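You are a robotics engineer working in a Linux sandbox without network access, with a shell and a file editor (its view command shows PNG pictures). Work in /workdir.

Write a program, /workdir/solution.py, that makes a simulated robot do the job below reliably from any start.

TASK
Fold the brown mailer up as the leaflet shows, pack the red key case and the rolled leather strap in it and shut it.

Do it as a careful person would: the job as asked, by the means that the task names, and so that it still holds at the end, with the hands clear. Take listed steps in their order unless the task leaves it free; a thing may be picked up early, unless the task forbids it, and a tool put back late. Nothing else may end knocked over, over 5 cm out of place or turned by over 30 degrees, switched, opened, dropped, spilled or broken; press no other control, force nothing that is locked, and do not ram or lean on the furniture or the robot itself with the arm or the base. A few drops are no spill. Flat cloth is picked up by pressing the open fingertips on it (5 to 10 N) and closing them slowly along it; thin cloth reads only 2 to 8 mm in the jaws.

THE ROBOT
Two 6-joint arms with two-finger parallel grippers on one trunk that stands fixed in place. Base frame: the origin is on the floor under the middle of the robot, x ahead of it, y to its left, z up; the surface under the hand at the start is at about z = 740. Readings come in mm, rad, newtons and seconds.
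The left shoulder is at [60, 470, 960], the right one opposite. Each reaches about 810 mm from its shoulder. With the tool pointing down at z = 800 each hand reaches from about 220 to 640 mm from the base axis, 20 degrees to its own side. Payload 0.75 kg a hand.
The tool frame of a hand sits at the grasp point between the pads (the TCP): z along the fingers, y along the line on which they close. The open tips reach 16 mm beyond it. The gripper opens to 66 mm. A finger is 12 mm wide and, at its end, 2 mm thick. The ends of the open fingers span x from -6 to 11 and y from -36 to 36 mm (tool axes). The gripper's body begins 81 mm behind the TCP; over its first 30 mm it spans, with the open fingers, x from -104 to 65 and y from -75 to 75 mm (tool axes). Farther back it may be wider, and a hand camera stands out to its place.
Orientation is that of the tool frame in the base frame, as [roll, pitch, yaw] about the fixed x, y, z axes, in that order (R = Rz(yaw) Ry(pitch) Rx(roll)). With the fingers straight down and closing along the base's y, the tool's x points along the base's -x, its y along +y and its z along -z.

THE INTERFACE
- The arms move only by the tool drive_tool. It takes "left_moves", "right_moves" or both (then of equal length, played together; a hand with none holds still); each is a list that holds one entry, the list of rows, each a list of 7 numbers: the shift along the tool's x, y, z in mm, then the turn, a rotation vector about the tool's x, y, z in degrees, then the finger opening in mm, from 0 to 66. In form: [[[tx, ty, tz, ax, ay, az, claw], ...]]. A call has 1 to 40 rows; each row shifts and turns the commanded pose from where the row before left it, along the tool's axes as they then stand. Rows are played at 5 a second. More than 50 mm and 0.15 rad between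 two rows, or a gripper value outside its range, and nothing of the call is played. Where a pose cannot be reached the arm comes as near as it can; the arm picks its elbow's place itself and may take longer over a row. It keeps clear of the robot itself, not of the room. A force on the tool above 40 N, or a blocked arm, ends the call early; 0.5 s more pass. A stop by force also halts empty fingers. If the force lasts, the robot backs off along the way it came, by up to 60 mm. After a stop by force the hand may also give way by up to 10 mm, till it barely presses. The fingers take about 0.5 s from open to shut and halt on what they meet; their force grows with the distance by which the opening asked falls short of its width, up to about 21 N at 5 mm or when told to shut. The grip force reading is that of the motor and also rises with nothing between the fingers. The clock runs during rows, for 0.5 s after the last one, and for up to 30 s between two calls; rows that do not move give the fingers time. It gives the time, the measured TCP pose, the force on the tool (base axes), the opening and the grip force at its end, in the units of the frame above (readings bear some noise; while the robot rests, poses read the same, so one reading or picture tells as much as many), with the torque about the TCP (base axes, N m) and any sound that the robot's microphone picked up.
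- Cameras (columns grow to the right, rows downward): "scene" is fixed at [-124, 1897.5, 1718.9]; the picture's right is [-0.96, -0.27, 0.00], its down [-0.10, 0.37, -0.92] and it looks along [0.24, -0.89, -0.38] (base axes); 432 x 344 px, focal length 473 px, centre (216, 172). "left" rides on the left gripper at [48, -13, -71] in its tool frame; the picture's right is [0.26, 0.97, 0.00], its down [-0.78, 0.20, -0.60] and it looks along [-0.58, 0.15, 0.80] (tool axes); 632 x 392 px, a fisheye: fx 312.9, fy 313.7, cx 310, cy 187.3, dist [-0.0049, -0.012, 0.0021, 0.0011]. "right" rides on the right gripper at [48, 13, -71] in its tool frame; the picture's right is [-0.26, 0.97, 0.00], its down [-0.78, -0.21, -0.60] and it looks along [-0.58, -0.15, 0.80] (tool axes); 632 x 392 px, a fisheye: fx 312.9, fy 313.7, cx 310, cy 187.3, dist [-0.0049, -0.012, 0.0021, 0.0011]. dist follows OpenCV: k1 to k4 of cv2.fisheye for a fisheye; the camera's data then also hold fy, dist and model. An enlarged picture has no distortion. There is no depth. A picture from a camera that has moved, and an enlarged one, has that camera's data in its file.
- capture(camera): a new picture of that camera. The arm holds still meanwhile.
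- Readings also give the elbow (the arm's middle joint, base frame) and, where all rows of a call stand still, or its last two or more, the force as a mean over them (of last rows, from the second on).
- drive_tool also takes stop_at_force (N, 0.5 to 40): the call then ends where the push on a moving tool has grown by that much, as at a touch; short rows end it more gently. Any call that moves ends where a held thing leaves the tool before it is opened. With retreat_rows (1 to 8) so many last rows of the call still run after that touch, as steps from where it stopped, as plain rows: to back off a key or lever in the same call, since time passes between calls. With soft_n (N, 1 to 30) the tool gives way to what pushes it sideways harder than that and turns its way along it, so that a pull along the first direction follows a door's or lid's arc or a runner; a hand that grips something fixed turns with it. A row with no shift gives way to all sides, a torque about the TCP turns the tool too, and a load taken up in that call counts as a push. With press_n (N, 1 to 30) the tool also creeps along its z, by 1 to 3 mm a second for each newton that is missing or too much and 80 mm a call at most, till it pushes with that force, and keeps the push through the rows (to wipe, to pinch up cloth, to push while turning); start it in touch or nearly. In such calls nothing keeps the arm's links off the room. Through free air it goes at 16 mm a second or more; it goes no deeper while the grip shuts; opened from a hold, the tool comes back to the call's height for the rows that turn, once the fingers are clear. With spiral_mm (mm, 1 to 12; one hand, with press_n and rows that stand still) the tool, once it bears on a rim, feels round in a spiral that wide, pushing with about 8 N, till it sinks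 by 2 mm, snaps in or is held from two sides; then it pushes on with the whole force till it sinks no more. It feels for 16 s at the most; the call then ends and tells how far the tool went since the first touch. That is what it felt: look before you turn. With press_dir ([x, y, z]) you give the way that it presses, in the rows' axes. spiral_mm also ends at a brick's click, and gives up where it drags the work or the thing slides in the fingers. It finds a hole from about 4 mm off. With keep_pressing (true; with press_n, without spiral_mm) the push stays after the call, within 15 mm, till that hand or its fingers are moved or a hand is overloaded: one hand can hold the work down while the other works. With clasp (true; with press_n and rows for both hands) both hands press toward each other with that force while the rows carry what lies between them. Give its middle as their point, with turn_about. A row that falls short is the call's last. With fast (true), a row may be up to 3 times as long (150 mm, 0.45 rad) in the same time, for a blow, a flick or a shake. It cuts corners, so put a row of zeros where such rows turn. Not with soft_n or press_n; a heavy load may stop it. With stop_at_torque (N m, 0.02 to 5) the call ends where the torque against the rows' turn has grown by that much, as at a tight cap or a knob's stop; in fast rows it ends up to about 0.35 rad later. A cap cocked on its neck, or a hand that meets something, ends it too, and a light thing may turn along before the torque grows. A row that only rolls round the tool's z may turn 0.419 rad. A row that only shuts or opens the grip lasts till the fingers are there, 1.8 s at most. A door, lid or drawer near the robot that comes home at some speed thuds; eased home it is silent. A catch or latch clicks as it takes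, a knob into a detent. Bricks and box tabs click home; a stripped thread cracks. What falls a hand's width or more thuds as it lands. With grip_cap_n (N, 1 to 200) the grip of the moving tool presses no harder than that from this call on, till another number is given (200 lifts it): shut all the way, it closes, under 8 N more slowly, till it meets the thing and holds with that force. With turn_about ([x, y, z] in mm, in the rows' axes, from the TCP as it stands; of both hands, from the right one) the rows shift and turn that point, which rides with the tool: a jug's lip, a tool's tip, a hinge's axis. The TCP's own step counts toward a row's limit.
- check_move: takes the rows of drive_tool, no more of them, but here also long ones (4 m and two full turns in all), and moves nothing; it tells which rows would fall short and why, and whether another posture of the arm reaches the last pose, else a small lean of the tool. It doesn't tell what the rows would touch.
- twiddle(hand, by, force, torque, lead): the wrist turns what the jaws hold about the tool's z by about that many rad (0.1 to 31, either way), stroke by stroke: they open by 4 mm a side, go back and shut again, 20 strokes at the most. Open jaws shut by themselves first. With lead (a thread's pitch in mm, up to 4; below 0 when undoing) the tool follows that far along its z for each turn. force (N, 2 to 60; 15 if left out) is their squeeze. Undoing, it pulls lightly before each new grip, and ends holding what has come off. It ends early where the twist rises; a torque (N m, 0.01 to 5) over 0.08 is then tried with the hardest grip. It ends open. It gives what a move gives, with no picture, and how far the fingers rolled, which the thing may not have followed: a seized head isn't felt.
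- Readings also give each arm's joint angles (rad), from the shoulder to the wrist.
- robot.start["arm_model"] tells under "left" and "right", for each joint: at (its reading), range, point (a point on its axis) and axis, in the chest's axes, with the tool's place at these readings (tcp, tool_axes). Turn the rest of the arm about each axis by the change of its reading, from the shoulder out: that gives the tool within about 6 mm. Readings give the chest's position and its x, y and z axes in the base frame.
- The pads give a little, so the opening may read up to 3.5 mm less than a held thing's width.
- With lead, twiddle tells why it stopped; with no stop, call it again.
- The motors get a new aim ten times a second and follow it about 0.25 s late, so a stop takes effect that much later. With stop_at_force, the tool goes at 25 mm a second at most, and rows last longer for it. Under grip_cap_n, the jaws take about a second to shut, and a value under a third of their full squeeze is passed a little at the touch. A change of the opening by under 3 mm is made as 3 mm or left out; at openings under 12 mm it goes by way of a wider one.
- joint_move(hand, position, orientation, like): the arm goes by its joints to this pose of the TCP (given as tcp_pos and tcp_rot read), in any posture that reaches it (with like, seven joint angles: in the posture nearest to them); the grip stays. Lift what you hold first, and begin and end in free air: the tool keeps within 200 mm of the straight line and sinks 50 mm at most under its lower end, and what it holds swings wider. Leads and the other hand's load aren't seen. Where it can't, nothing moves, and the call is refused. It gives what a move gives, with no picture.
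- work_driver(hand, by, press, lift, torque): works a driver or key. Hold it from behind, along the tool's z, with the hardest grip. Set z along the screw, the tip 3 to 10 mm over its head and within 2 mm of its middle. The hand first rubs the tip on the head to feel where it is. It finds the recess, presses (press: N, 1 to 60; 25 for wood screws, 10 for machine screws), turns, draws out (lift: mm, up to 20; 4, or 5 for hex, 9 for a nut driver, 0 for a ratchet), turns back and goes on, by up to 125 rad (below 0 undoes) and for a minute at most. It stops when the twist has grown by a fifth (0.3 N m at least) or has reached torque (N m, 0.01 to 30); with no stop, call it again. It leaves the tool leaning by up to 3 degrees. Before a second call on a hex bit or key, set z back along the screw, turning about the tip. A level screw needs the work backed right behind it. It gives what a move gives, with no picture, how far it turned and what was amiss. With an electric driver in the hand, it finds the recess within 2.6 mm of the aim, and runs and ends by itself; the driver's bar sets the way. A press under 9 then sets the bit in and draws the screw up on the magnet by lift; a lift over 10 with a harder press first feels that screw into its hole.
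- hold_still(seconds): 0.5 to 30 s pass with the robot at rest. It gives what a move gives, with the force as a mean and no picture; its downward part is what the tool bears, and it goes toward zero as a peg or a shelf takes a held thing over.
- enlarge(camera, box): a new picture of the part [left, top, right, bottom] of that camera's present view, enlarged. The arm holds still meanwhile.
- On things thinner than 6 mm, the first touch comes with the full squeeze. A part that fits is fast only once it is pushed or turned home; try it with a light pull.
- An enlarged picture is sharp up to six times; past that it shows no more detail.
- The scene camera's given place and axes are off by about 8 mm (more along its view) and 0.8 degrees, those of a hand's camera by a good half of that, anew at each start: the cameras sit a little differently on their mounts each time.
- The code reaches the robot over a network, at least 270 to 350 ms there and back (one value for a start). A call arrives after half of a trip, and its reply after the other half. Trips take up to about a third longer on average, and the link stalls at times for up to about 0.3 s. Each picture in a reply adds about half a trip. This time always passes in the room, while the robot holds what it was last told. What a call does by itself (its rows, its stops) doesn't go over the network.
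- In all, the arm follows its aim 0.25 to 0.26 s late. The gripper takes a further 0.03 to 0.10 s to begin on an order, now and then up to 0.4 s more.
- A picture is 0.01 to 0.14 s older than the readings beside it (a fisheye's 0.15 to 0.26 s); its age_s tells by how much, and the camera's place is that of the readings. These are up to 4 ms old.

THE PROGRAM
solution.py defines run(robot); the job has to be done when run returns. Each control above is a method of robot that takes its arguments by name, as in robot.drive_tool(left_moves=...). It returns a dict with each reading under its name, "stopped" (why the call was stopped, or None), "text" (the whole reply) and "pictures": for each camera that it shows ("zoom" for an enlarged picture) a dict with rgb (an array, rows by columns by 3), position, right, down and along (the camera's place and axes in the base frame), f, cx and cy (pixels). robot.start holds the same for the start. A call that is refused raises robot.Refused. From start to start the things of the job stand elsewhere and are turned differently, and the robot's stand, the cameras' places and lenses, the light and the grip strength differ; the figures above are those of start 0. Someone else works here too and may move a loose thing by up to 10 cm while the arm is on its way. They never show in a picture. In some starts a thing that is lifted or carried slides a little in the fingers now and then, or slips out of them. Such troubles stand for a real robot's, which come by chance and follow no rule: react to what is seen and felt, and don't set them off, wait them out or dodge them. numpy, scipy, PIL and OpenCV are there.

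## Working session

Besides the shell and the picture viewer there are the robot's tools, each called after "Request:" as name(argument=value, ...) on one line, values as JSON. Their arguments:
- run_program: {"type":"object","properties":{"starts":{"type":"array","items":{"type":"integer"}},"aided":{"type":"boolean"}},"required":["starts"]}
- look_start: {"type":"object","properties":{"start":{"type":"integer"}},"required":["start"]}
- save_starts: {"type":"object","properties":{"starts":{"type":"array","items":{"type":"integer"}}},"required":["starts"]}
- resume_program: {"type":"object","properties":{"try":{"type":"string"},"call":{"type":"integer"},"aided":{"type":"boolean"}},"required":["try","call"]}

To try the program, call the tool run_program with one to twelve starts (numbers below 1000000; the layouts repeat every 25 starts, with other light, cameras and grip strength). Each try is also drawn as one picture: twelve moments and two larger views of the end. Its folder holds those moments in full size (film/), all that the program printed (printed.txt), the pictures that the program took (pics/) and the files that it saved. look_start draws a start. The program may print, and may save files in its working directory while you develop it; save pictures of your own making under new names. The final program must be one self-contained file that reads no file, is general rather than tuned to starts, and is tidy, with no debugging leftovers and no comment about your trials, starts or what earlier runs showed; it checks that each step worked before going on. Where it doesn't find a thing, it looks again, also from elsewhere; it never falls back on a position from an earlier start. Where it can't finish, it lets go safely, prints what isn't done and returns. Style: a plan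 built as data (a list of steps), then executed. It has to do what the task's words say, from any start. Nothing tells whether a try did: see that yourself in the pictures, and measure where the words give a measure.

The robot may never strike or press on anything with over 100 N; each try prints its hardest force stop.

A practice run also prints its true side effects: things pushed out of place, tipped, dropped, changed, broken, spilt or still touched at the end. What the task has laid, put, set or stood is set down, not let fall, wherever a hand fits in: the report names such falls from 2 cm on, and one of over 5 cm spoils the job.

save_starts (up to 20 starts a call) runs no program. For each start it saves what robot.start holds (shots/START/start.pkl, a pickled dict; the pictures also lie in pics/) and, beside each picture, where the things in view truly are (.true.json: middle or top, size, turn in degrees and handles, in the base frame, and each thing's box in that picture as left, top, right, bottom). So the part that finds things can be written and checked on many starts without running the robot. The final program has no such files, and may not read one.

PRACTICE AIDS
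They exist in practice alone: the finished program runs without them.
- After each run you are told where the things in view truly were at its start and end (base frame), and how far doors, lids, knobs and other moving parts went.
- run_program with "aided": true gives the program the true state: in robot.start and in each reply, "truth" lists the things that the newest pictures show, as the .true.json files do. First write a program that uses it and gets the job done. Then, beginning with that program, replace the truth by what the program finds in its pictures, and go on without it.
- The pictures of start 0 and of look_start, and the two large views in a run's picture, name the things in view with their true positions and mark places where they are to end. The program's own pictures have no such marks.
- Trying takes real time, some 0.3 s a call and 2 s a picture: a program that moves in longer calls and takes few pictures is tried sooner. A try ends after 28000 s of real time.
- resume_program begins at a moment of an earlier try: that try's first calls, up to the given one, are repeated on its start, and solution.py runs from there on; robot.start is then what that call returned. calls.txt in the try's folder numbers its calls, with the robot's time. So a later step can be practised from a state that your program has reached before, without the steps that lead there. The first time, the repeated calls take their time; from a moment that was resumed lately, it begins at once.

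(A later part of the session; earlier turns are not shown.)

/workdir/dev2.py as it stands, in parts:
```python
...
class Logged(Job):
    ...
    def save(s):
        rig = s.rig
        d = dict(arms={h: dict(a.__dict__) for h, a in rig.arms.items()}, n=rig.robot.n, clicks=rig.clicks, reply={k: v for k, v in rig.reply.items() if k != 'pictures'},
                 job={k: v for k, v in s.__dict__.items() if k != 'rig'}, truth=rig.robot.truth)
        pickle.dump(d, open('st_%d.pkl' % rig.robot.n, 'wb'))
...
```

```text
truly, at the start (base frame, mm): brown mailer middle [375.0, -94.0, 741.0], turned -119.0 degrees; red key case middle [396.0, -429.0, 748.0], turned 41.0 degrees; brown mailer inside top [378.0, -96.0, 743.0], turned -119.0 degrees; rolled leather strap middle [420.0, 283.0, 751.0], turned -90.0 degrees; brown mailer left front ear middle [354.0, 42.0, 741.0], turned to -0.0 degrees (shut 90.0, open 0.0); brown mailer front wall middle [300.0, -53.0, 741.0], turned to 0.0 degrees (shut 90.0, open 0.0); brown mailer right outer wall middle [316.0, -199.0, 741.0], turned to -0.0 degrees (shut 90.0, open 0.0); brown mailer right back ear middle [395.0, -230.0, 741.0], turned to 0.0 degrees (shut 90.0, open 0.0); brown mailer right wall top middle [299.0, -229.0, 741.0], turned to 0.0 degrees (shut 90.0, open 0.0); brown mailer right inner wall middle [283.0, -259.0, 741.0], turned to 0.0 degrees (shut 90.0, open 0.0); brown mailer left outer wall middle [433.0, 11.0, 741.0], turned to -0.0 degrees (shut 90.0, open 0.0); brown mailer left wall top middle [450.0, 41.0, 741.0], turned to 0.0 degrees (shut 90.0, open 0.0); brown mailer right front ear middle [248.0, -148.0, 741.0], turned to -0.0 degrees (shut 90.0, open 0.0); brown mailer right lid wing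 middle [474.0, -264.0, 741.0], turned to 0.0 degrees (shut 90.0, open 0.0); brown mailer back wall middle [450.0, -136.0, 741.0], turned to -0.0 degrees (shut 90.0, open 0.0); brown mailer left inner wall middle [467.0, 71.0, 741.0], turned to 0.0 degrees (shut 90.0, open 0.0)
truly, at the end (base frame, mm): brown mailer right wall top middle [367.0, -98.0, 804.0], turned to 93.3 degrees (shut 90.0, open 0.0); brown mailer left wall top middle [380.0, 72.0, 804.0], turned to 92.5 degrees (shut 90.0, open 0.0); brown mailer right outer wall middle [367.0, -101.0, 773.0], turned to 89.6 degrees (shut 90.0, open 0.0); brown mailer right lid wing middle [369.0, -88.0, 779.0], turned to 93.4 degrees (shut 90.0, open 0.0); brown mailer right inner wall middle [367.0, -94.0, 773.0], turned to 86.1 degrees (shut 90.0, open 0.0); brown mailer left outer wall middle [380.0, 75.0, 773.0], turned to 89.6 degrees (shut 90.0, open 0.0); brown mailer left lid wing middle [381.0, 63.0, 779.0], turned to 92.5 degrees (shut 90.0, open 0.0); brown mailer left inner wall middle [380.0, 68.0, 773.0], turned to 86.9 degrees (shut 90.0, open 0.0); brown mailer lid middle [374.0, -13.0, 802.0], turned to 91.3 degrees (shut 90.0, open 0.0); brown mailer front wall middle [319.0, -9.0, 773.0], turned to 89.2 degrees (shut 90.0, open 0.0)
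truly, parts that move: brown mailer left front ear turns from 90 (shut) to 0 (open) degrees: -0 at the start, -37.3 to 172 on the way, 89.5 at the end; brown mailer front wall turns from 90 (shut) to 0 (open) degrees: 0 at the start, 0 to 150.1 on the way, 89.2 at the end; brown mailer right outer wall turns from 90 (shut) to 0 (open) degrees: -0 at the start, -0 to 90.5 on the way, 89.6 at the end; brown mailer right back ear turns from 90 (shut) to 0 (open) degrees: 0 at the start, -37.1 to 172 on the way, 89.5 at the end; brown mailer right wall top turns from 90 (shut) to 0 (open) degrees: 0 at the start, 0 to 99.2 on the way, 93.3 at the end; brown mailer right inner wall turns from 90 (shut) to 0 (open) degrees: 0 at the start, 0 to 111 on the way, 86.1 at the end; brown mailer left outer wall turns from 90 (shut) to 0 (open) degrees: -0 at the start, -0 to 90.6 on the way, 89.6 at the end; brown mailer left wall top turns from 90 (shut) to 0 (open) degrees: 0 at the start, 0 to 94.2 on the way, 92.5 at the end
lift the left back ear: not done yet
The mailer is folded, packed and shut.

start 491019: the program ran to its end; ended at 1007 s after 435 calls; force stops 0; side effects: none; picture: runs/078_start491019/film.png
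truly, at the start (base frame, mm): brown mailer middle [385.0, -118.0, 741.0], turned -116.0 degrees; red key case middle [390.0, -359.0, 748.0], turned 15.0 degrees; brown mailer inside top [389.0, -120.0, 743.0], turned -116.0 degrees; rolled leather strap middle [370.0, 283.0, 751.0], turned -90.0 degrees; brown mailer right outer wall middle [333.0, -227.0, 741.0], turned to -0.0 degrees (shut 90.0, open 0.0); brown mailer right wall top middle [318.0, -258.0, 741.0], turned to 0.0 degrees (shut 90.0, open 0.0); brown mailer right inner wall middle [303.0, -289.0, 741.0], turned to 0.0 degrees (shut 90.0, open 0.0); brown mailer right back ear middle [414.0, -253.0, 741.0], turned to 0.0 degrees (shut 90.0, open 0.0); brown mailer right front ear middle [262.0, -180.0, 741.0], turned to -0.0 degrees (shut 90.0, open 0.0); brown mailer back wall middle [462.0, -155.0, 741.0], turned to -0.0 degrees (shut 90.0, open 0.0); brown mailer left front ear middle [356.0, 16.0, 741.0], turned to -0.0 degrees (shut 90.0, open 0.0); brown mailer front wall middle [308.0, -81.0, 741.0], turned to 0.0 degrees (shut 90.0, open 0.0); brown mailer right lid wing middle [495.0, -282.0, 741.0], turned to 0.0 degrees (shut 90.0, open 0.0); brown mailer lid middle [538.0, -192.0, 741.0], turned to -0.0 degrees (shut 90.0, open 0.0); brown mailer left outer wall middle [437.0, -10.0, 741.0], turned to -0.0 degrees (shut 90.0, open 0.0); brown mailer left wall top middle [452.0, 21.0, 741.0], turned to 0.0 degrees (shut 90.0, open 0.0)
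truly, at the end (base frame, mm): brown mailer right wall top middle [375.0, -106.0, 804.0], turned to 93.5 degrees (shut 90.0, open 0.0); brown mailer left wall top middle [382.0, 65.0, 804.0], turned to 92.5 degrees (shut 90.0, open 0.0); brown mailer right outer wall middle [375.0, -109.0, 773.0], turned to 89.6 degrees (shut 90.0, open 0.0); brown mailer right lid wing middle [377.0, -96.0, 779.0], turned to 93.1 degrees (shut 90.0, open 0.0); brown mailer right inner wall middle [375.0, -102.0, 773.0], turned to 85.9 degrees (shut 90.0, open 0.0); brown mailer left outer wall middle [382.0, 68.0, 773.0], turned to 89.6 degrees (shut 90.0, open 0.0); brown mailer left lid wing middle [382.0, 55.0, 779.0], turned to 92.9 degrees (shut 90.0, open 0.0); brown mailer left inner wall middle [381.0, 61.0, 773.0], turned to 86.8 degrees (shut 90.0, open 0.0); brown mailer lid middle [379.0, -21.0, 802.0], turned to 91.1 degrees (shut 90.0, open 0.0); brown mailer front wall middle [324.0, -18.0, 773.0], turned to 89.3 degrees (shut 90.0, open 0.0)
truly, parts that move: brown mailer right outer wall turns from 90 (shut) to 0 (open) degrees: -0 at the start, -0 to 90.5 on the way, 89.6 at the end; brown mailer right wall top turns from 90 (shut) to 0 (open) degrees: 0 at the start, 0 to 99.3 on the way, 93.5 at the end; brown mailer right inner wall turns from 90 (shut) to 0 (open) degrees: 0 at the start, 0 to 101.9 on the way, 85.9 at the end; brown mailer right back ear turns from 90 (shut) to 0 (open) degrees: 0 at the start, -36.8 to 172 on the way, 89.5 at the end; brown mailer right front ear turns from 90 (shut) to 0 (open) degrees: -0 at the start, -37.5 to 172 on the way, 89.5 at the end; brown mailer back wall turns from 90 (shut) to 0 (open) degrees: -0 at the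 start, -0 to 149.5 on the way, 91.1 at the end; brown mailer left front ear turns from 90 (shut) to 0 (open) degrees: -0 at the start, -36.7 to 172 on the way, 89.5 at the end; brown mailer front wall turns from 90 (shut) to 0 (open) degrees: 0 at the start, 0 to 149.9 on the way, 89.3 at the end
pack the key case: the arm was stopped: stopped in row 10 (right hand): the held thing left the tool; the commanded pose is now the measured one
pack the key case: not done yet
The mailer is folded, packed and shut.

start 602021: the program ran to its end; ended at 985 s after 430 calls; force stops 0; side effects: none; picture: runs/078_start602021/film.png
truly, at the start (base frame, mm): brown mailer middle [327.0, -90.0, 741.0], turned -85.0 degrees; red key case middle [386.0, -374.0, 748.0], turned -114.0 degrees; brown mailer inside top [331.0, -89.0, 743.0], turned -85.0 degrees; rolled leather strap middle [370.0, 283.0, 751.0], turned -90.0 degrees; brown mailer left outer wall middle [317.0, 30.0, 741.0], turned to -0.0 degrees (shut 90.0, open 0.0); brown mailer left wall top middle [314.0, 65.0, 741.0], turned to 0.0 degrees (shut 90.0, open 0.0); brown mailer left back ear middle [401.0, 26.0, 741.0], turned to 0.0 degrees (shut 90.0, open 0.0); brown mailer left inner wall middle [310.0, 99.0, 741.0], turned to 0.0 degrees (shut 90.0, open 0.0); brown mailer left front ear middle [234.0, 11.0, 741.0], turned to -0.0 degrees (shut 90.0, open 0.0); brown mailer left lid wing middle [487.0, 25.0, 741.0], turned to 0.0 degrees (shut 90.0, open 0.0); brown mailer back wall middle [413.0, -82.0, 741.0], turned to -0.0 degrees (shut 90.0, open 0.0); brown mailer front wall middle [243.0, -97.0, 741.0], turned to 0.0 degrees (shut 90.0, open 0.0); brown mailer lid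 middle [496.0, -74.0, 741.0], turned to -0.0 degrees (shut 90.0, open 0.0); brown mailer right inner wall middle [344.0, -278.0, 741.0], turned to 0.0 degrees (shut 90.0, open 0.0); brown mailer right wall top middle [341.0, -244.0, 741.0], turned to 0.0 degrees (shut 90.0, open 0.0); brown mailer right outer wall middle [338.0, -209.0, 741.0], turned to -0.0 degrees (shut 90.0, open 0.0)
truly, at the end (base frame, mm): brown mailer right wall top middle [363.0, -105.0, 804.0], turned to 93.3 degrees (shut 90.0, open 0.0); brown mailer left wall top middle [367.0, 65.0, 804.0], turned to 92.3 degrees (shut 90.0, open 0.0); brown mailer right outer wall middle [363.0, -109.0, 773.0], turned to 89.6 degrees (shut 90.0, open 0.0); brown mailer right lid wing middle [365.0, -96.0, 779.0], turned to 92.0 degrees (shut 90.0, open 0.0); brown mailer right inner wall middle [364.0, -101.0, 773.0], turned to 86.0 degrees (shut 90.0, open 0.0); brown mailer left outer wall middle [367.0, 69.0, 773.0], turned to 89.6 degrees (shut 90.0, open 0.0); brown mailer left lid wing middle [368.0, 56.0, 779.0], turned to 92.4 degrees (shut 90.0, open 0.0); brown mailer left inner wall middle [367.0, 61.0, 773.0], turned to 87.0 degrees (shut 90.0, open 0.0); brown mailer lid middle [365.0, -20.0, 802.0], turned to 91.4 degrees (shut 90.0, open 0.0); brown mailer front wall middle [311.0, -19.0, 773.0], turned to 89.3 degrees (shut 90.0, open 0.0)
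truly, parts that move: brown mailer left outer wall turns from 90 (shut) to 0 (open) degrees: -0 at the start, -0 to 90.5 on the way, 89.6 at the end; brown mailer left wall top turns from 90 (shut) to 0 (open) degrees: 0 at the start, 0 to 94.2 on the way, 92.3 at the end; brown mailer left back ear turns from 90 (shut) to 0 (open) degrees: 0 at the start, -37.3 to 172 on the way, 89.5 at the end; brown mailer left inner wall turns from 90 (shut) to 0 (open) degrees: 0 at the start, 0 to 111.1 on the way, 87 at the end; brown mailer left front ear turns from 90 (shut) to 0 (open) degrees: -0 at the start, -36.7 to 172 on the way, 89.5 at the end; brown mailer left lid wing turns from 90 (shut) to 0 (open) degrees: 0 at the start, -12.6 to 172 on the way, 92.4 at the end; brown mailer back wall turns from 90 (shut) to 0 (open) degrees: -0 at the start, -0 to 149.8 on the way, 91.1 at the end; brown mailer front wall turns from 90 (shut) to 0 (open) degrees: 0 at the start, 0 to 150 on the way, 89.3 at the end
The mailer is folded, packed and shut.
```

```bash
cd /workdir && python3 chk.py 078 && ls runs/078_start491019 && cat runs/078_start491019/printed.txt && cmp solution.py old/final_v3.py && echo same
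```

```text
calls.txt
film
film.png
pics
printed.txt
solution.py
pack the key case: the arm was stopped: stopped in row 10 (right hand): the held thing left the tool; the commanded pose is now the measured one
pack the key case: not done yet
The mailer is folded, packed and shut.
same
```

View /tmp/chk.png

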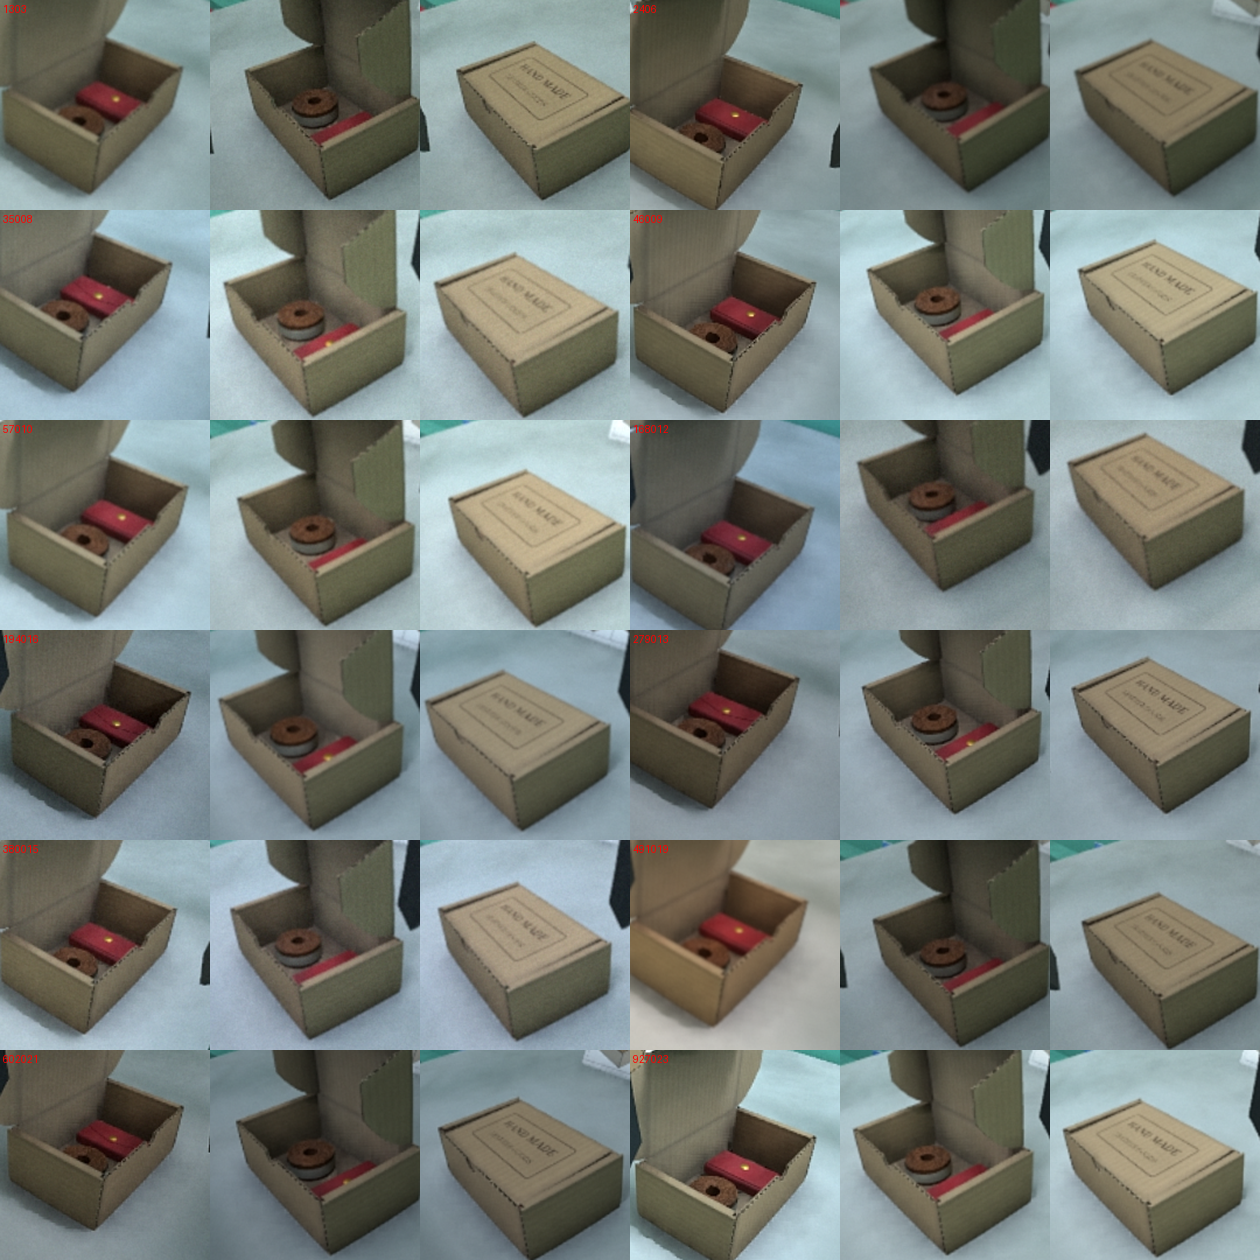

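View /workdir/runs/078_start491019/film.png

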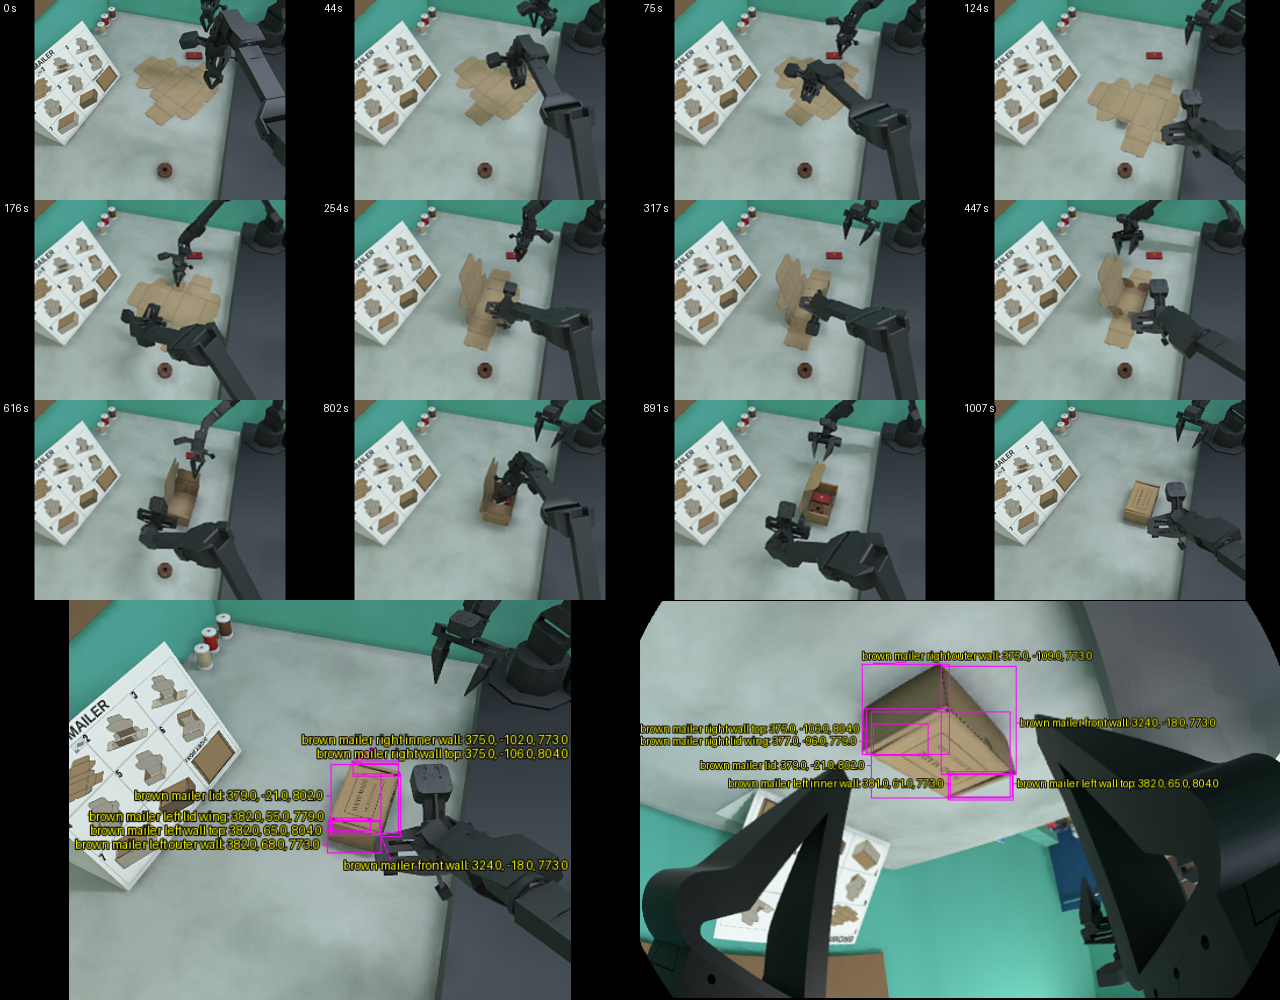

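```bash
cd /workdir && cat runs/078_start491019/calls.txt | cut -c1-200 | tail -120; ls runs/078_start491019/pics | grep png | tr '\n' ' '
```

```text
316 728.5 s drive_tool
317 728.8 s capture
318 730.8 s drive_tool
319 732.0 s drive_tool
320 732.4 s capture
321 734.8 s drive_tool
322 736.9 s drive_tool
323 738.7 s drive_tool
324 747.8 s drive_tool
325 750.2 s drive_tool
326 753.3 s drive_tool
327 754.5 s drive_tool
328 756.8 s drive_tool
329 758.4 s drive_tool
330 760.2 s drive_tool
331 763.7 s drive_tool
332 768.5 s drive_tool
333 768.9 s capture
334 769.5 s capture
335 773.5 s drive_tool
336 773.8 s capture
337 779.0 s drive_tool
338 779.4 s capture
339 781.2 s drive_tool
340 781.6 s capture
341 784.0 s drive_tool
342 786.0 s drive_tool
343 787.8 s drive_tool
344 797.0 s drive_tool
345 799.4 s drive_tool
346 802.4 s drive_tool
347 804.6 s drive_tool
348 805.9 s drive_tool
349 807.5 s drive_tool
350 809.4 s drive_tool
351 812.8 s drive_tool
352 817.7 s drive_tool
353 818.0 s capture
354 818.6 s capture
355 823.5 s drive_tool
356 824.9 s drive_tool
357 826.1 s drive_tool
358 828.6 s drive_tool
359 830.7 s drive_tool
360 831.9 s drive_tool
361 834.2 s drive_tool
362 835.8 s joint_move
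363 839.9 s drive_tool
364 841.5 s drive_tool
365 842.7 s drive_tool
366 843.9 s drive_tool
367 845.8 s drive_tool
368 847.9 s drive_tool
369 853.7 s drive_tool
370 857.2 s drive_tool
371 859.2 s drive_tool
372 861.2 s drive_tool
373 863.3 s drive_tool
374 865.3 s drive_tool
375 869.5 s drive_tool
376 871.1 s joint_move
377 877.3 s drive_tool
378 877.6 s capture
379 878.2 s capture
380 881.2 s drive_tool
381 882.9 s joint_move
382 884.9 s drive_tool
383 886.6 s joint_move
384 889.7 s drive_tool
385 891.2 s drive_tool
386 892.4 s drive_tool
387 894.2 s drive_tool
388 896.2 s drive_tool
389 899.5 s drive_tool
390 903.5 s drive_tool
391 906.9 s drive_tool
392 911.0 s drive_tool
393 914.4 s drive_tool
394 916.5 s drive_tool
395 918.3 s drive_tool
396 920.5 s drive_tool
397 922.1 s joint_move
398 923.9 s drive_tool
399 925.6 s joint_move
400 927.7 s drive_tool
401 928.0 s capture
402 928.6 s capture
403 934.4 s drive_tool
404 935.9 s drive_tool
405 939.5 s drive_tool
406 941.4 s drive_tool
407 943.8 s drive_tool
408 945.9 s drive_tool
409 950.8 s drive_tool
410 951.1 s capture
411 951.7 s capture
412 956.6 s drive_tool
413 958.7 s drive_tool
414 960.3 s drive_tool
415 964.0 s drive_tool
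416 967.4 s drive_tool
417 969.0 s drive_tool
418 970.0 s joint_move
419 972.9 s drive_tool
420 975.4 s drive_tool
421 978.6 s drive_tool
422 982.1 s drive_tool
423 983.8 s drive_tool
424 985.8 s drive_tool
425 989.6 s drive_tool
426 989.9 s capture
427 990.5 s capture
428 995.0 s drive_tool
429 996.7 s drive_tool
430 999.7 s drive_tool
431 1001.5 s drive_tool
432 1003.6 s drive_tool
433 1005.9 s drive_tool
434 1006.2 s capture
435 1006.7 s capture
000_left.png 000_right.png 000_scene.png 003_right.png 006_right.png 008_right.png 011_right.png 013_right.png 016_right.png 018_right.png 021_right.png 025_left.png 028_left.png 030_left.png 033_left.png 035_left.png 038_left.png 040_left.png 043_left.png 057_left.png 058_right.png 075_left.png 076_right.png 091_left.png 092_right.png 118_left.png 119_right.png 132_left.png 133_right.png 146_left.png 147_right.png 165_left.png 166_right.png 198_left.png 199_right.png 230_left.png 231_right.png 243_left.png 244_right.png 285_left.png 286_right.png 296_left.png 297_right.png 333_left.png 334_right.png 343_left.png 344_right.png 346_right.png 348_right.png 350_right.png 358_left.png 359_right.png 362_right.png 364_right.png 367_right.png 381_left.png 382_right.png 384_left.png 386_left.png 388_left.png 402_left.png 403_right.png 428_left.png 429_right.png 452_left.png 453_right.png 462_left.png 463_right.png 479_left.png 480_right.png 487_left.png 488_right.png 
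```

```bash
cd /workdir && python3 -c "
from PIL import Image, ImageDraw
d='runs/078_start491019/pics/'
n=['343_left','344_right','346_right','348_right','350_right','358_left','359_right','362_right','364_right','367_right','381_left','382_right']
W,H=420,260
m=Image.new('RGB',(W*3,H*4))
for i,k in enumerate(n):
    im=Image.open(d+k+'.png').convert('RGB').resize((W,H))
    ImageDraw.Draw(im).text((4,4),k,fill=(255,255,0))
    m.paste(im,((i%3)*W,(i//3)*H))
m.save('/tmp/slip.png')
"; sed -n 295,335p runs/078_start491019/calls.txt
```

```text
295 683.7 s drive_tool
296 690.0 s drive_tool
297 690.3 s capture
298 690.9 s capture
299 694.6 s drive_tool
300 695.0 s capture
301 697.7 s drive_tool
302 698.0 s capture
303 700.1 s drive_tool
304 700.4 s capture
305 703.0 s drive_tool
306 705.0 s drive_tool
307 706.9 s drive_tool
308 710.1 s drive_tool
309 711.2 s joint_move
310 714.0 s drive_tool
311 716.3 s drive_tool
312 716.6 s capture
313 717.2 s capture
314 721.3 s drive_tool
315 721.7 s capture
316 728.5 s drive_tool
317 728.8 s capture
318 730.8 s drive_tool
319 732.0 s drive_tool
320 732.4 s capture
321 734.8 s drive_tool
322 736.9 s drive_tool
323 738.7 s drive_tool
324 747.8 s drive_tool
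325 750.2 s drive_tool
326 753.3 s drive_tool
327 754.5 s drive_tool
328 756.8 s drive_tool
329 758.4 s drive_tool
330 760.2 s drive_tool
331 763.7 s drive_tool
332 768.5 s drive_tool
333 768.9 s capture
334 769.5 s capture
335 773.5 s drive_tool
```

View /tmp/slip.png

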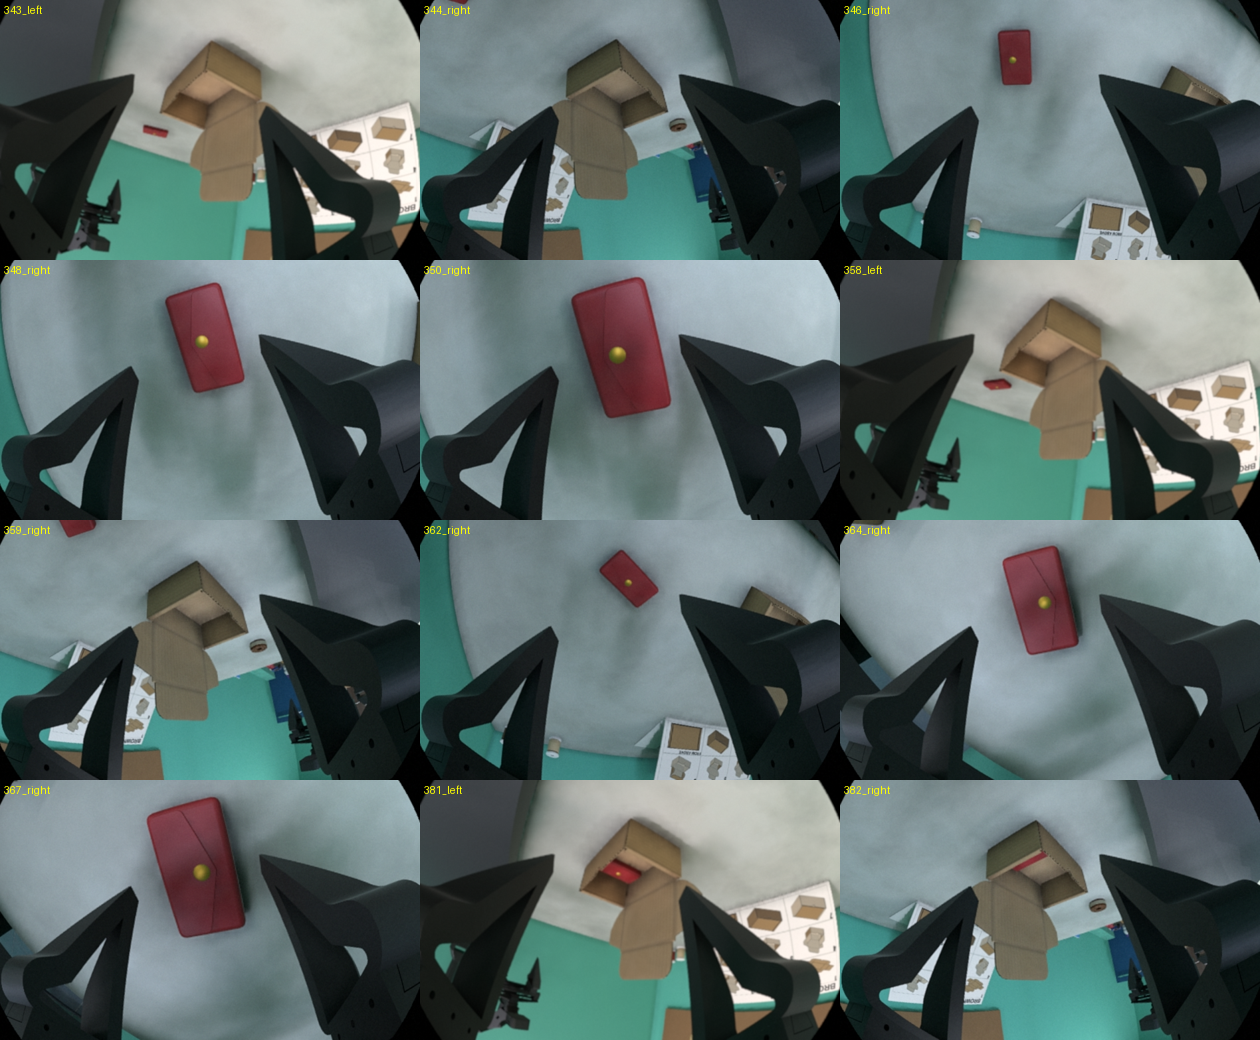

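```bash
cd /workdir && wc -l core.py model.py vis.py see.py moves.py job.py main.py && cat job.py
```

```text
  391 core.py
   71 model.py
  232 vis.py
  154 see.py
  356 moves.py
  239 job.py
   15 main.py
 1458 total

# ---------------------------------------------------------------- the plan
# The state holds the mailer's place, the angles of its creases, the clicks heard at each side's tabs, and whether
# each thing lies inside.

class Step(NamedTuple):
    name: str
    moves: Callable                # makes the moves from the state as it is
    gives: dict                    # the ranges in which entries of the state have to lie afterwards
    goal: float = 0                # how far ahead of the robot the step takes the mailer
    needs: 'Step' = None           # what has to hold before each try
    tries: int = 3
    renews: 'Step' = None          # what is done again after a try that failed
    mishap: dict = None            # how the creases lie when a try fails


LANE = -15                         # how far to the left the mailer is worked on
ANY = (-180, 180)
HIDDEN = (0, 180)                  # for a crease that hardly shows; it is a right angle once its step has worked


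def square(x):
    """The step that lays the blank square to the robot, so far ahead of it."""
    return Step('lay the blank square', lambda s: drag_blank(s['x'] - x, s['y'] - LANE, s['yaw'], s['back'] < 15),
                {'x': (x - 12, x + 22), 'y': (LANE - 20, LANE + 20), 'yaw': (-7, 7)}, x, tries=5)


NEAR = Step('bring the mailer near', lambda s: shift_box('left' if s['y'] > LANE else 'right', s['back']),
            {'x': (368, 398), 'y': (LANE - 12, LANE + 18), 'yaw': (-6, 6)}, 382, tries=4)


def wall_steps(wall, x):
    ears = {hand: '%s %s ear' % (hand, wall) for hand in HANDS}
    lifts = [Step('lift the ' + ear, lambda s, hand=hand: lift_ear(hand, wall), {ear: (28, 60)},
                  needs=square(x), tries=5) for hand, ear in ears.items()]
    return lifts + [Step('raise the %s wall' % wall, lambda s: raise_wall(wall, s[wall]),
                         {wall: (66, 100), **dict.fromkeys(ears.values(), ANY)}, 432, square(x))]


def ear_step(hand):
    ears = {wall: '%s %s ear' % (hand, wall) for wall in TOWARDS}
    return Step('fold in the %s ears' % hand, lambda s: fold_ears(hand, [w for w in ears if s[ears[w]] < 80], s),
                dict.fromkeys(ears.values(), (80, 110)), 425, square(425))


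def side_steps(hand):
    """A side stays upright only while its inner wall holds; its two tabs click as they go home."""
    creases = [hand + ' ' + panel for panel in ROLL]
    stands = dict(zip(creases, ((80, 100), HIDDEN, HIDDEN)))
    sprung = dict(zip(creases, (51, 44, 67)))
    roll = Step('roll the %s side over its ears' % hand, lambda s: roll_side(hand, s),
                {**stands, hand + ' clicks': ANY}, needs=NEAR, tries=4, mishap=sprung)
    return [roll, Step('press the %s side home' % hand, lambda s: press_side(hand),
                       {**stands, hand + ' clicks': (2, np.inf)}, tries=4, renews=roll, mishap=sprung)]


def pack_step(thing):
    return Step('pack the ' + thing.name, lambda s: pick_up(thing) + put_in(thing), {thing.name: (1, 1)},
                needs=NEAR, tries=6)


WINGS = ('left wing', 'right wing')
AJAR = {'lid': 45, 'flap': 60}     # how the lid springs back when the flap has missed
TUCK = Step('tuck in the flap', lambda s: tuck_flap('right', s['lid'] + s['back'] - 90),
            {'lid': (70, 98), 'flap': HIDDEN}, tries=5, mishap=AJAR)
PLAN = [*wall_steps('back', 322), *wall_steps('front', 432),
        ear_step('right'), ear_step('left'),
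        *side_steps('left'), *side_steps('right'),
        pack_step(CASE), pack_step(STRAP),
        Step('crease the flap', lambda s: crease_flap('left', s['back'], s['flap']), {'flap': (46, 78)}, needs=NEAR),
        Step('crease the wings', lambda s: twist_wings(s['back'], {h: s[h + ' wing'] for h in HANDS}),
             dict.fromkeys(WINGS, (38, 72)), 375),
        Step('fold in the wings', lambda s: squeeze_wings(s['back']), dict.fromkeys(WINGS, (84, 108))),
        TUCK,
        Step('press the lid home', lambda s: press_lid('right'), {'lid': (87, 98), 'flap': HIDDEN},
             needs=TUCK, mishap=AJAR)]


# ---------------------------------------------------------------- doing it

MIRROR = np.diag([1.0, -1, 1, 1])
WATCH_POSTS = [Move(both([(look_pose('right', np.array([-15.0, -15, 25]), distance, aim(azimuth, tilt)), 66)]),
                    kind='travel', on='expected') for distance, azimuth, tilt in ((385, 70, 28), (450, 80, 15))]


def placed(base, hand, path):
    """A path in the base frame, mirrored for the left hand."""
    M = MIRROR if hand == 'left' else np.eye(4)
    return [(base @ M @ T @ M, opening) for T, opening in path]


class Job:
    """Carries out steps, and keeps track of the state."""

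    def __init__(self, rig):
        self.rig = rig
        self.frames = {'table': frame((0, 0, TABLE))}
        self.state = dict.fromkeys([*CREASES, 'left clicks', 'right clicks', CASE.name, STRAP.name], 0)

    def begin(self):
        """Finds the flat blank."""
        box = self.frames['mailer'] = survey(self.rig)
        self.state.update(x=box[0, 3], y=box[1, 3], yaw=heading(box))

    def meets(self, step):
        return all(low <= self.state[name] <= high for name, (low, high) in step.gives.items())

    def do(self, step):
        """Tries a step until the pictures show that it is done."""
        for attempt in range(step.tries):
            if step.needs and not self.meets(step.needs):
                self.do(step.needs)
            if step.renews and attempt:
                self.do(step.renews)
            self.frames['goal'] = frame((step.goal, LANE, TABLE))
            self.rig.clicks = 0
            try:
                self.perform(step.moves(self.state))
            except Trouble as trouble:
                print('%s: %s' % (step.name, trouble))
                self.let_go()
            self.look(step)
            if self.meets(step):
                self.state.update({name: 90 for name, limits in step.gives.items() if limits == HIDDEN})
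                return
            print('%s: not done yet' % step.name)
        raise Trouble('cannot ' + step.name)

    def perform(self, moves):
        """Makes moves and looks in turn, and checks what the jaws hold."""
        for k, move in enumerate(moves):
            if isinstance(move, Look):
                self.seek(*move)
                continue
            if move.kind == 'travel':
                self.rig.travel({h: self.ahead(h, moves[k:]) for h in move.paths})
            else:
                self.rig.follow({h: placed(self.frames[move.on], h, path) for h, path in move.paths.items()}, move.pace)
            if move.kind == 'exact':
                self.rig.true_up(*move.paths)
            if move.kind == 'firm':
                self.rig.push_on(*move.paths)
            self.done(k, move)  #dev
            for hand in move.paths if move.holds else ():
                opening = self.rig.reply[hand + '_width']
                if not move.holds[0] <= opening <= move.holds[1]:
                    raise Trouble('the %s jaws read %.1f mm' % (hand, opening))

    def ahead(self, hand, moves):
        """A hand's stops up to its next travel."""
        own = [move for move in moves if isinstance(move, Move) and hand in move.paths]
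        own = own[:1] + list(itertools.takewhile(lambda move: move.kind != 'travel', own[1:]))
        return [at for move in own for at in placed(self.frames[move.on], hand, move.paths[hand])]

    def look(self, step):
        """Sees from the watch posts what a step has come to."""
        before = self.state
        worked = [name for name in step.gives if name in CREASES]
        hoped = {**before, **{name: np.mean(step.gives[name]) for name in worked}}
        if step.goal:
            hoped.update(x=step.goal, y=LANE, yaw=0)
        guesses = [hoped, before] + ([{**before, **step.mishap}] if step.mishap else [])
        shifted = [{**guess, 'x': guess['x'] + x, 'y': guess['y'] + y, 'yaw': yaw} for guess in guesses
                   for x, y, yaw in itertools.product((-50, 50), (-50, 50), (-20, 20))]
        self.frames['expected'] = frame((hoped['x'], hoped['y'], TABLE))
        for post in WATCH_POSTS:
            self.perform([post])
            views = [self.rig.picture(h) for h in HANDS]
            state = fit_mailer(views, guesses, worked) or fit_mailer(views, shifted, worked)
            self.seen(views, state)  #dev
            if state:
                break
        else:
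            raise Trouble('cannot find the mailer')
        self.state, self.frames['mailer'] = state, pose_of(state)
        for name in step.gives:
            if name.endswith('clicks'):
                state[name] += self.rig.clicks
        for thing in THINGS:
            if thing.name in step.gives:
                state[thing.name] = int(any(self.inside(find_thing(view, thing, state)) for view in views))

    def inside(self, place):
        """Whether a thing was found within the mailer's walls."""
        if not place:
            return False
        u, v, _ = (inv(self.frames['mailer']) @ pose_of(place))[:3, 3]
        return abs(u) < 50 and abs(v) < 80

    def seek(self, thing, posts):
        """Finds a thing on the table and chooses the way round in which to take it, or makes sure of it."""
        for post in posts or [None]:
            self.perform([post] if post else [])
            view = self.rig.picture(thing.hand)
            place = find_thing(view, thing, self.state)
            self.seen([view], place, thing)  #dev
            if place and not self.inside(place):
                break
        else:
            raise Trouble('cannot see the %s on the table' % thing.name)
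        symmetry = 45 if thing.length == thing.width else 180
        if posts:
            ways = [pose_of({**place, 'yaw': place['yaw'] + more}) for more in range(0, 360, symmetry)]
            self.frames[thing.name] = max(ways, key=lambda pose: self.ease(thing, pose))
            return
        was = self.frames[thing.name]
        turned = wrap(place['yaw'] - heading(was), 180) if symmetry == 180 else 0
        now = pose_of({**place, 'yaw': heading(was) + turned})
        if np.linalg.norm((now - was)[:3, 3]) > 15 or abs(turned) > 15:
            raise Trouble('the %s is not where it was' % thing.name)
        self.frames[thing.name] = now

    def ease(self, thing, pose):
        """How well a way of taking a thing suits the arm's joints and keeps the hand off the mailer and the stand."""
        arm = self.rig.arms[thing.hand]
        poses = [T for T, _ in placed(pose, thing.hand, [jaws_on(thing, 0, 0, z) for z in (90, 0)])]
        high = arm.posture_for(poses)
        margin = min(min(Arm.margin(q), abs(q[4]) - 8) for q in (high, arm.reach(poses[1], high)))
        cramped = pose[0, 3] < 345 and pose[0, 0] > 0.55
        return min(margin, 15) / 5 + cos(heading(pose) + 45 * SIDE[thing.hand]) - 5 * cramped

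    def let_go(self):
        """Puts back a thing that is held aloft, opens the jaws a little and draws the hands back."""
        rig = self.rig
        for _ in range(3):
            try:
                for thing in THINGS:
                    here, (least, most) = rig.where(thing.hand), thing.holds
                    held = rig.arms[thing.hand].width == 0 and least <= rig.reply[thing.hand + '_width'] <= most
                    if held and thing.name in self.frames and here[2, 3] > TABLE + 22:
                        rig.follow({thing.hand: [(frame((0, 0, max(0, TABLE + 100 - here[2, 3]))) @ here, 0)]}, 15)
                        self.perform(put_back(thing))
                stops = {h: (rig.where(h), min(66, rig.reply[h + '_width'] + 32)) for h in HANDS}
                low = {h: [at] * 3 + [backed(at, 90)] for h, at in stops.items() if at[0][2, 3] < TABLE + 200}
                if low:
                    rig.follow(low, 15)
                return
            except Trouble as trouble:
                print('letting go: %s' % trouble)
```

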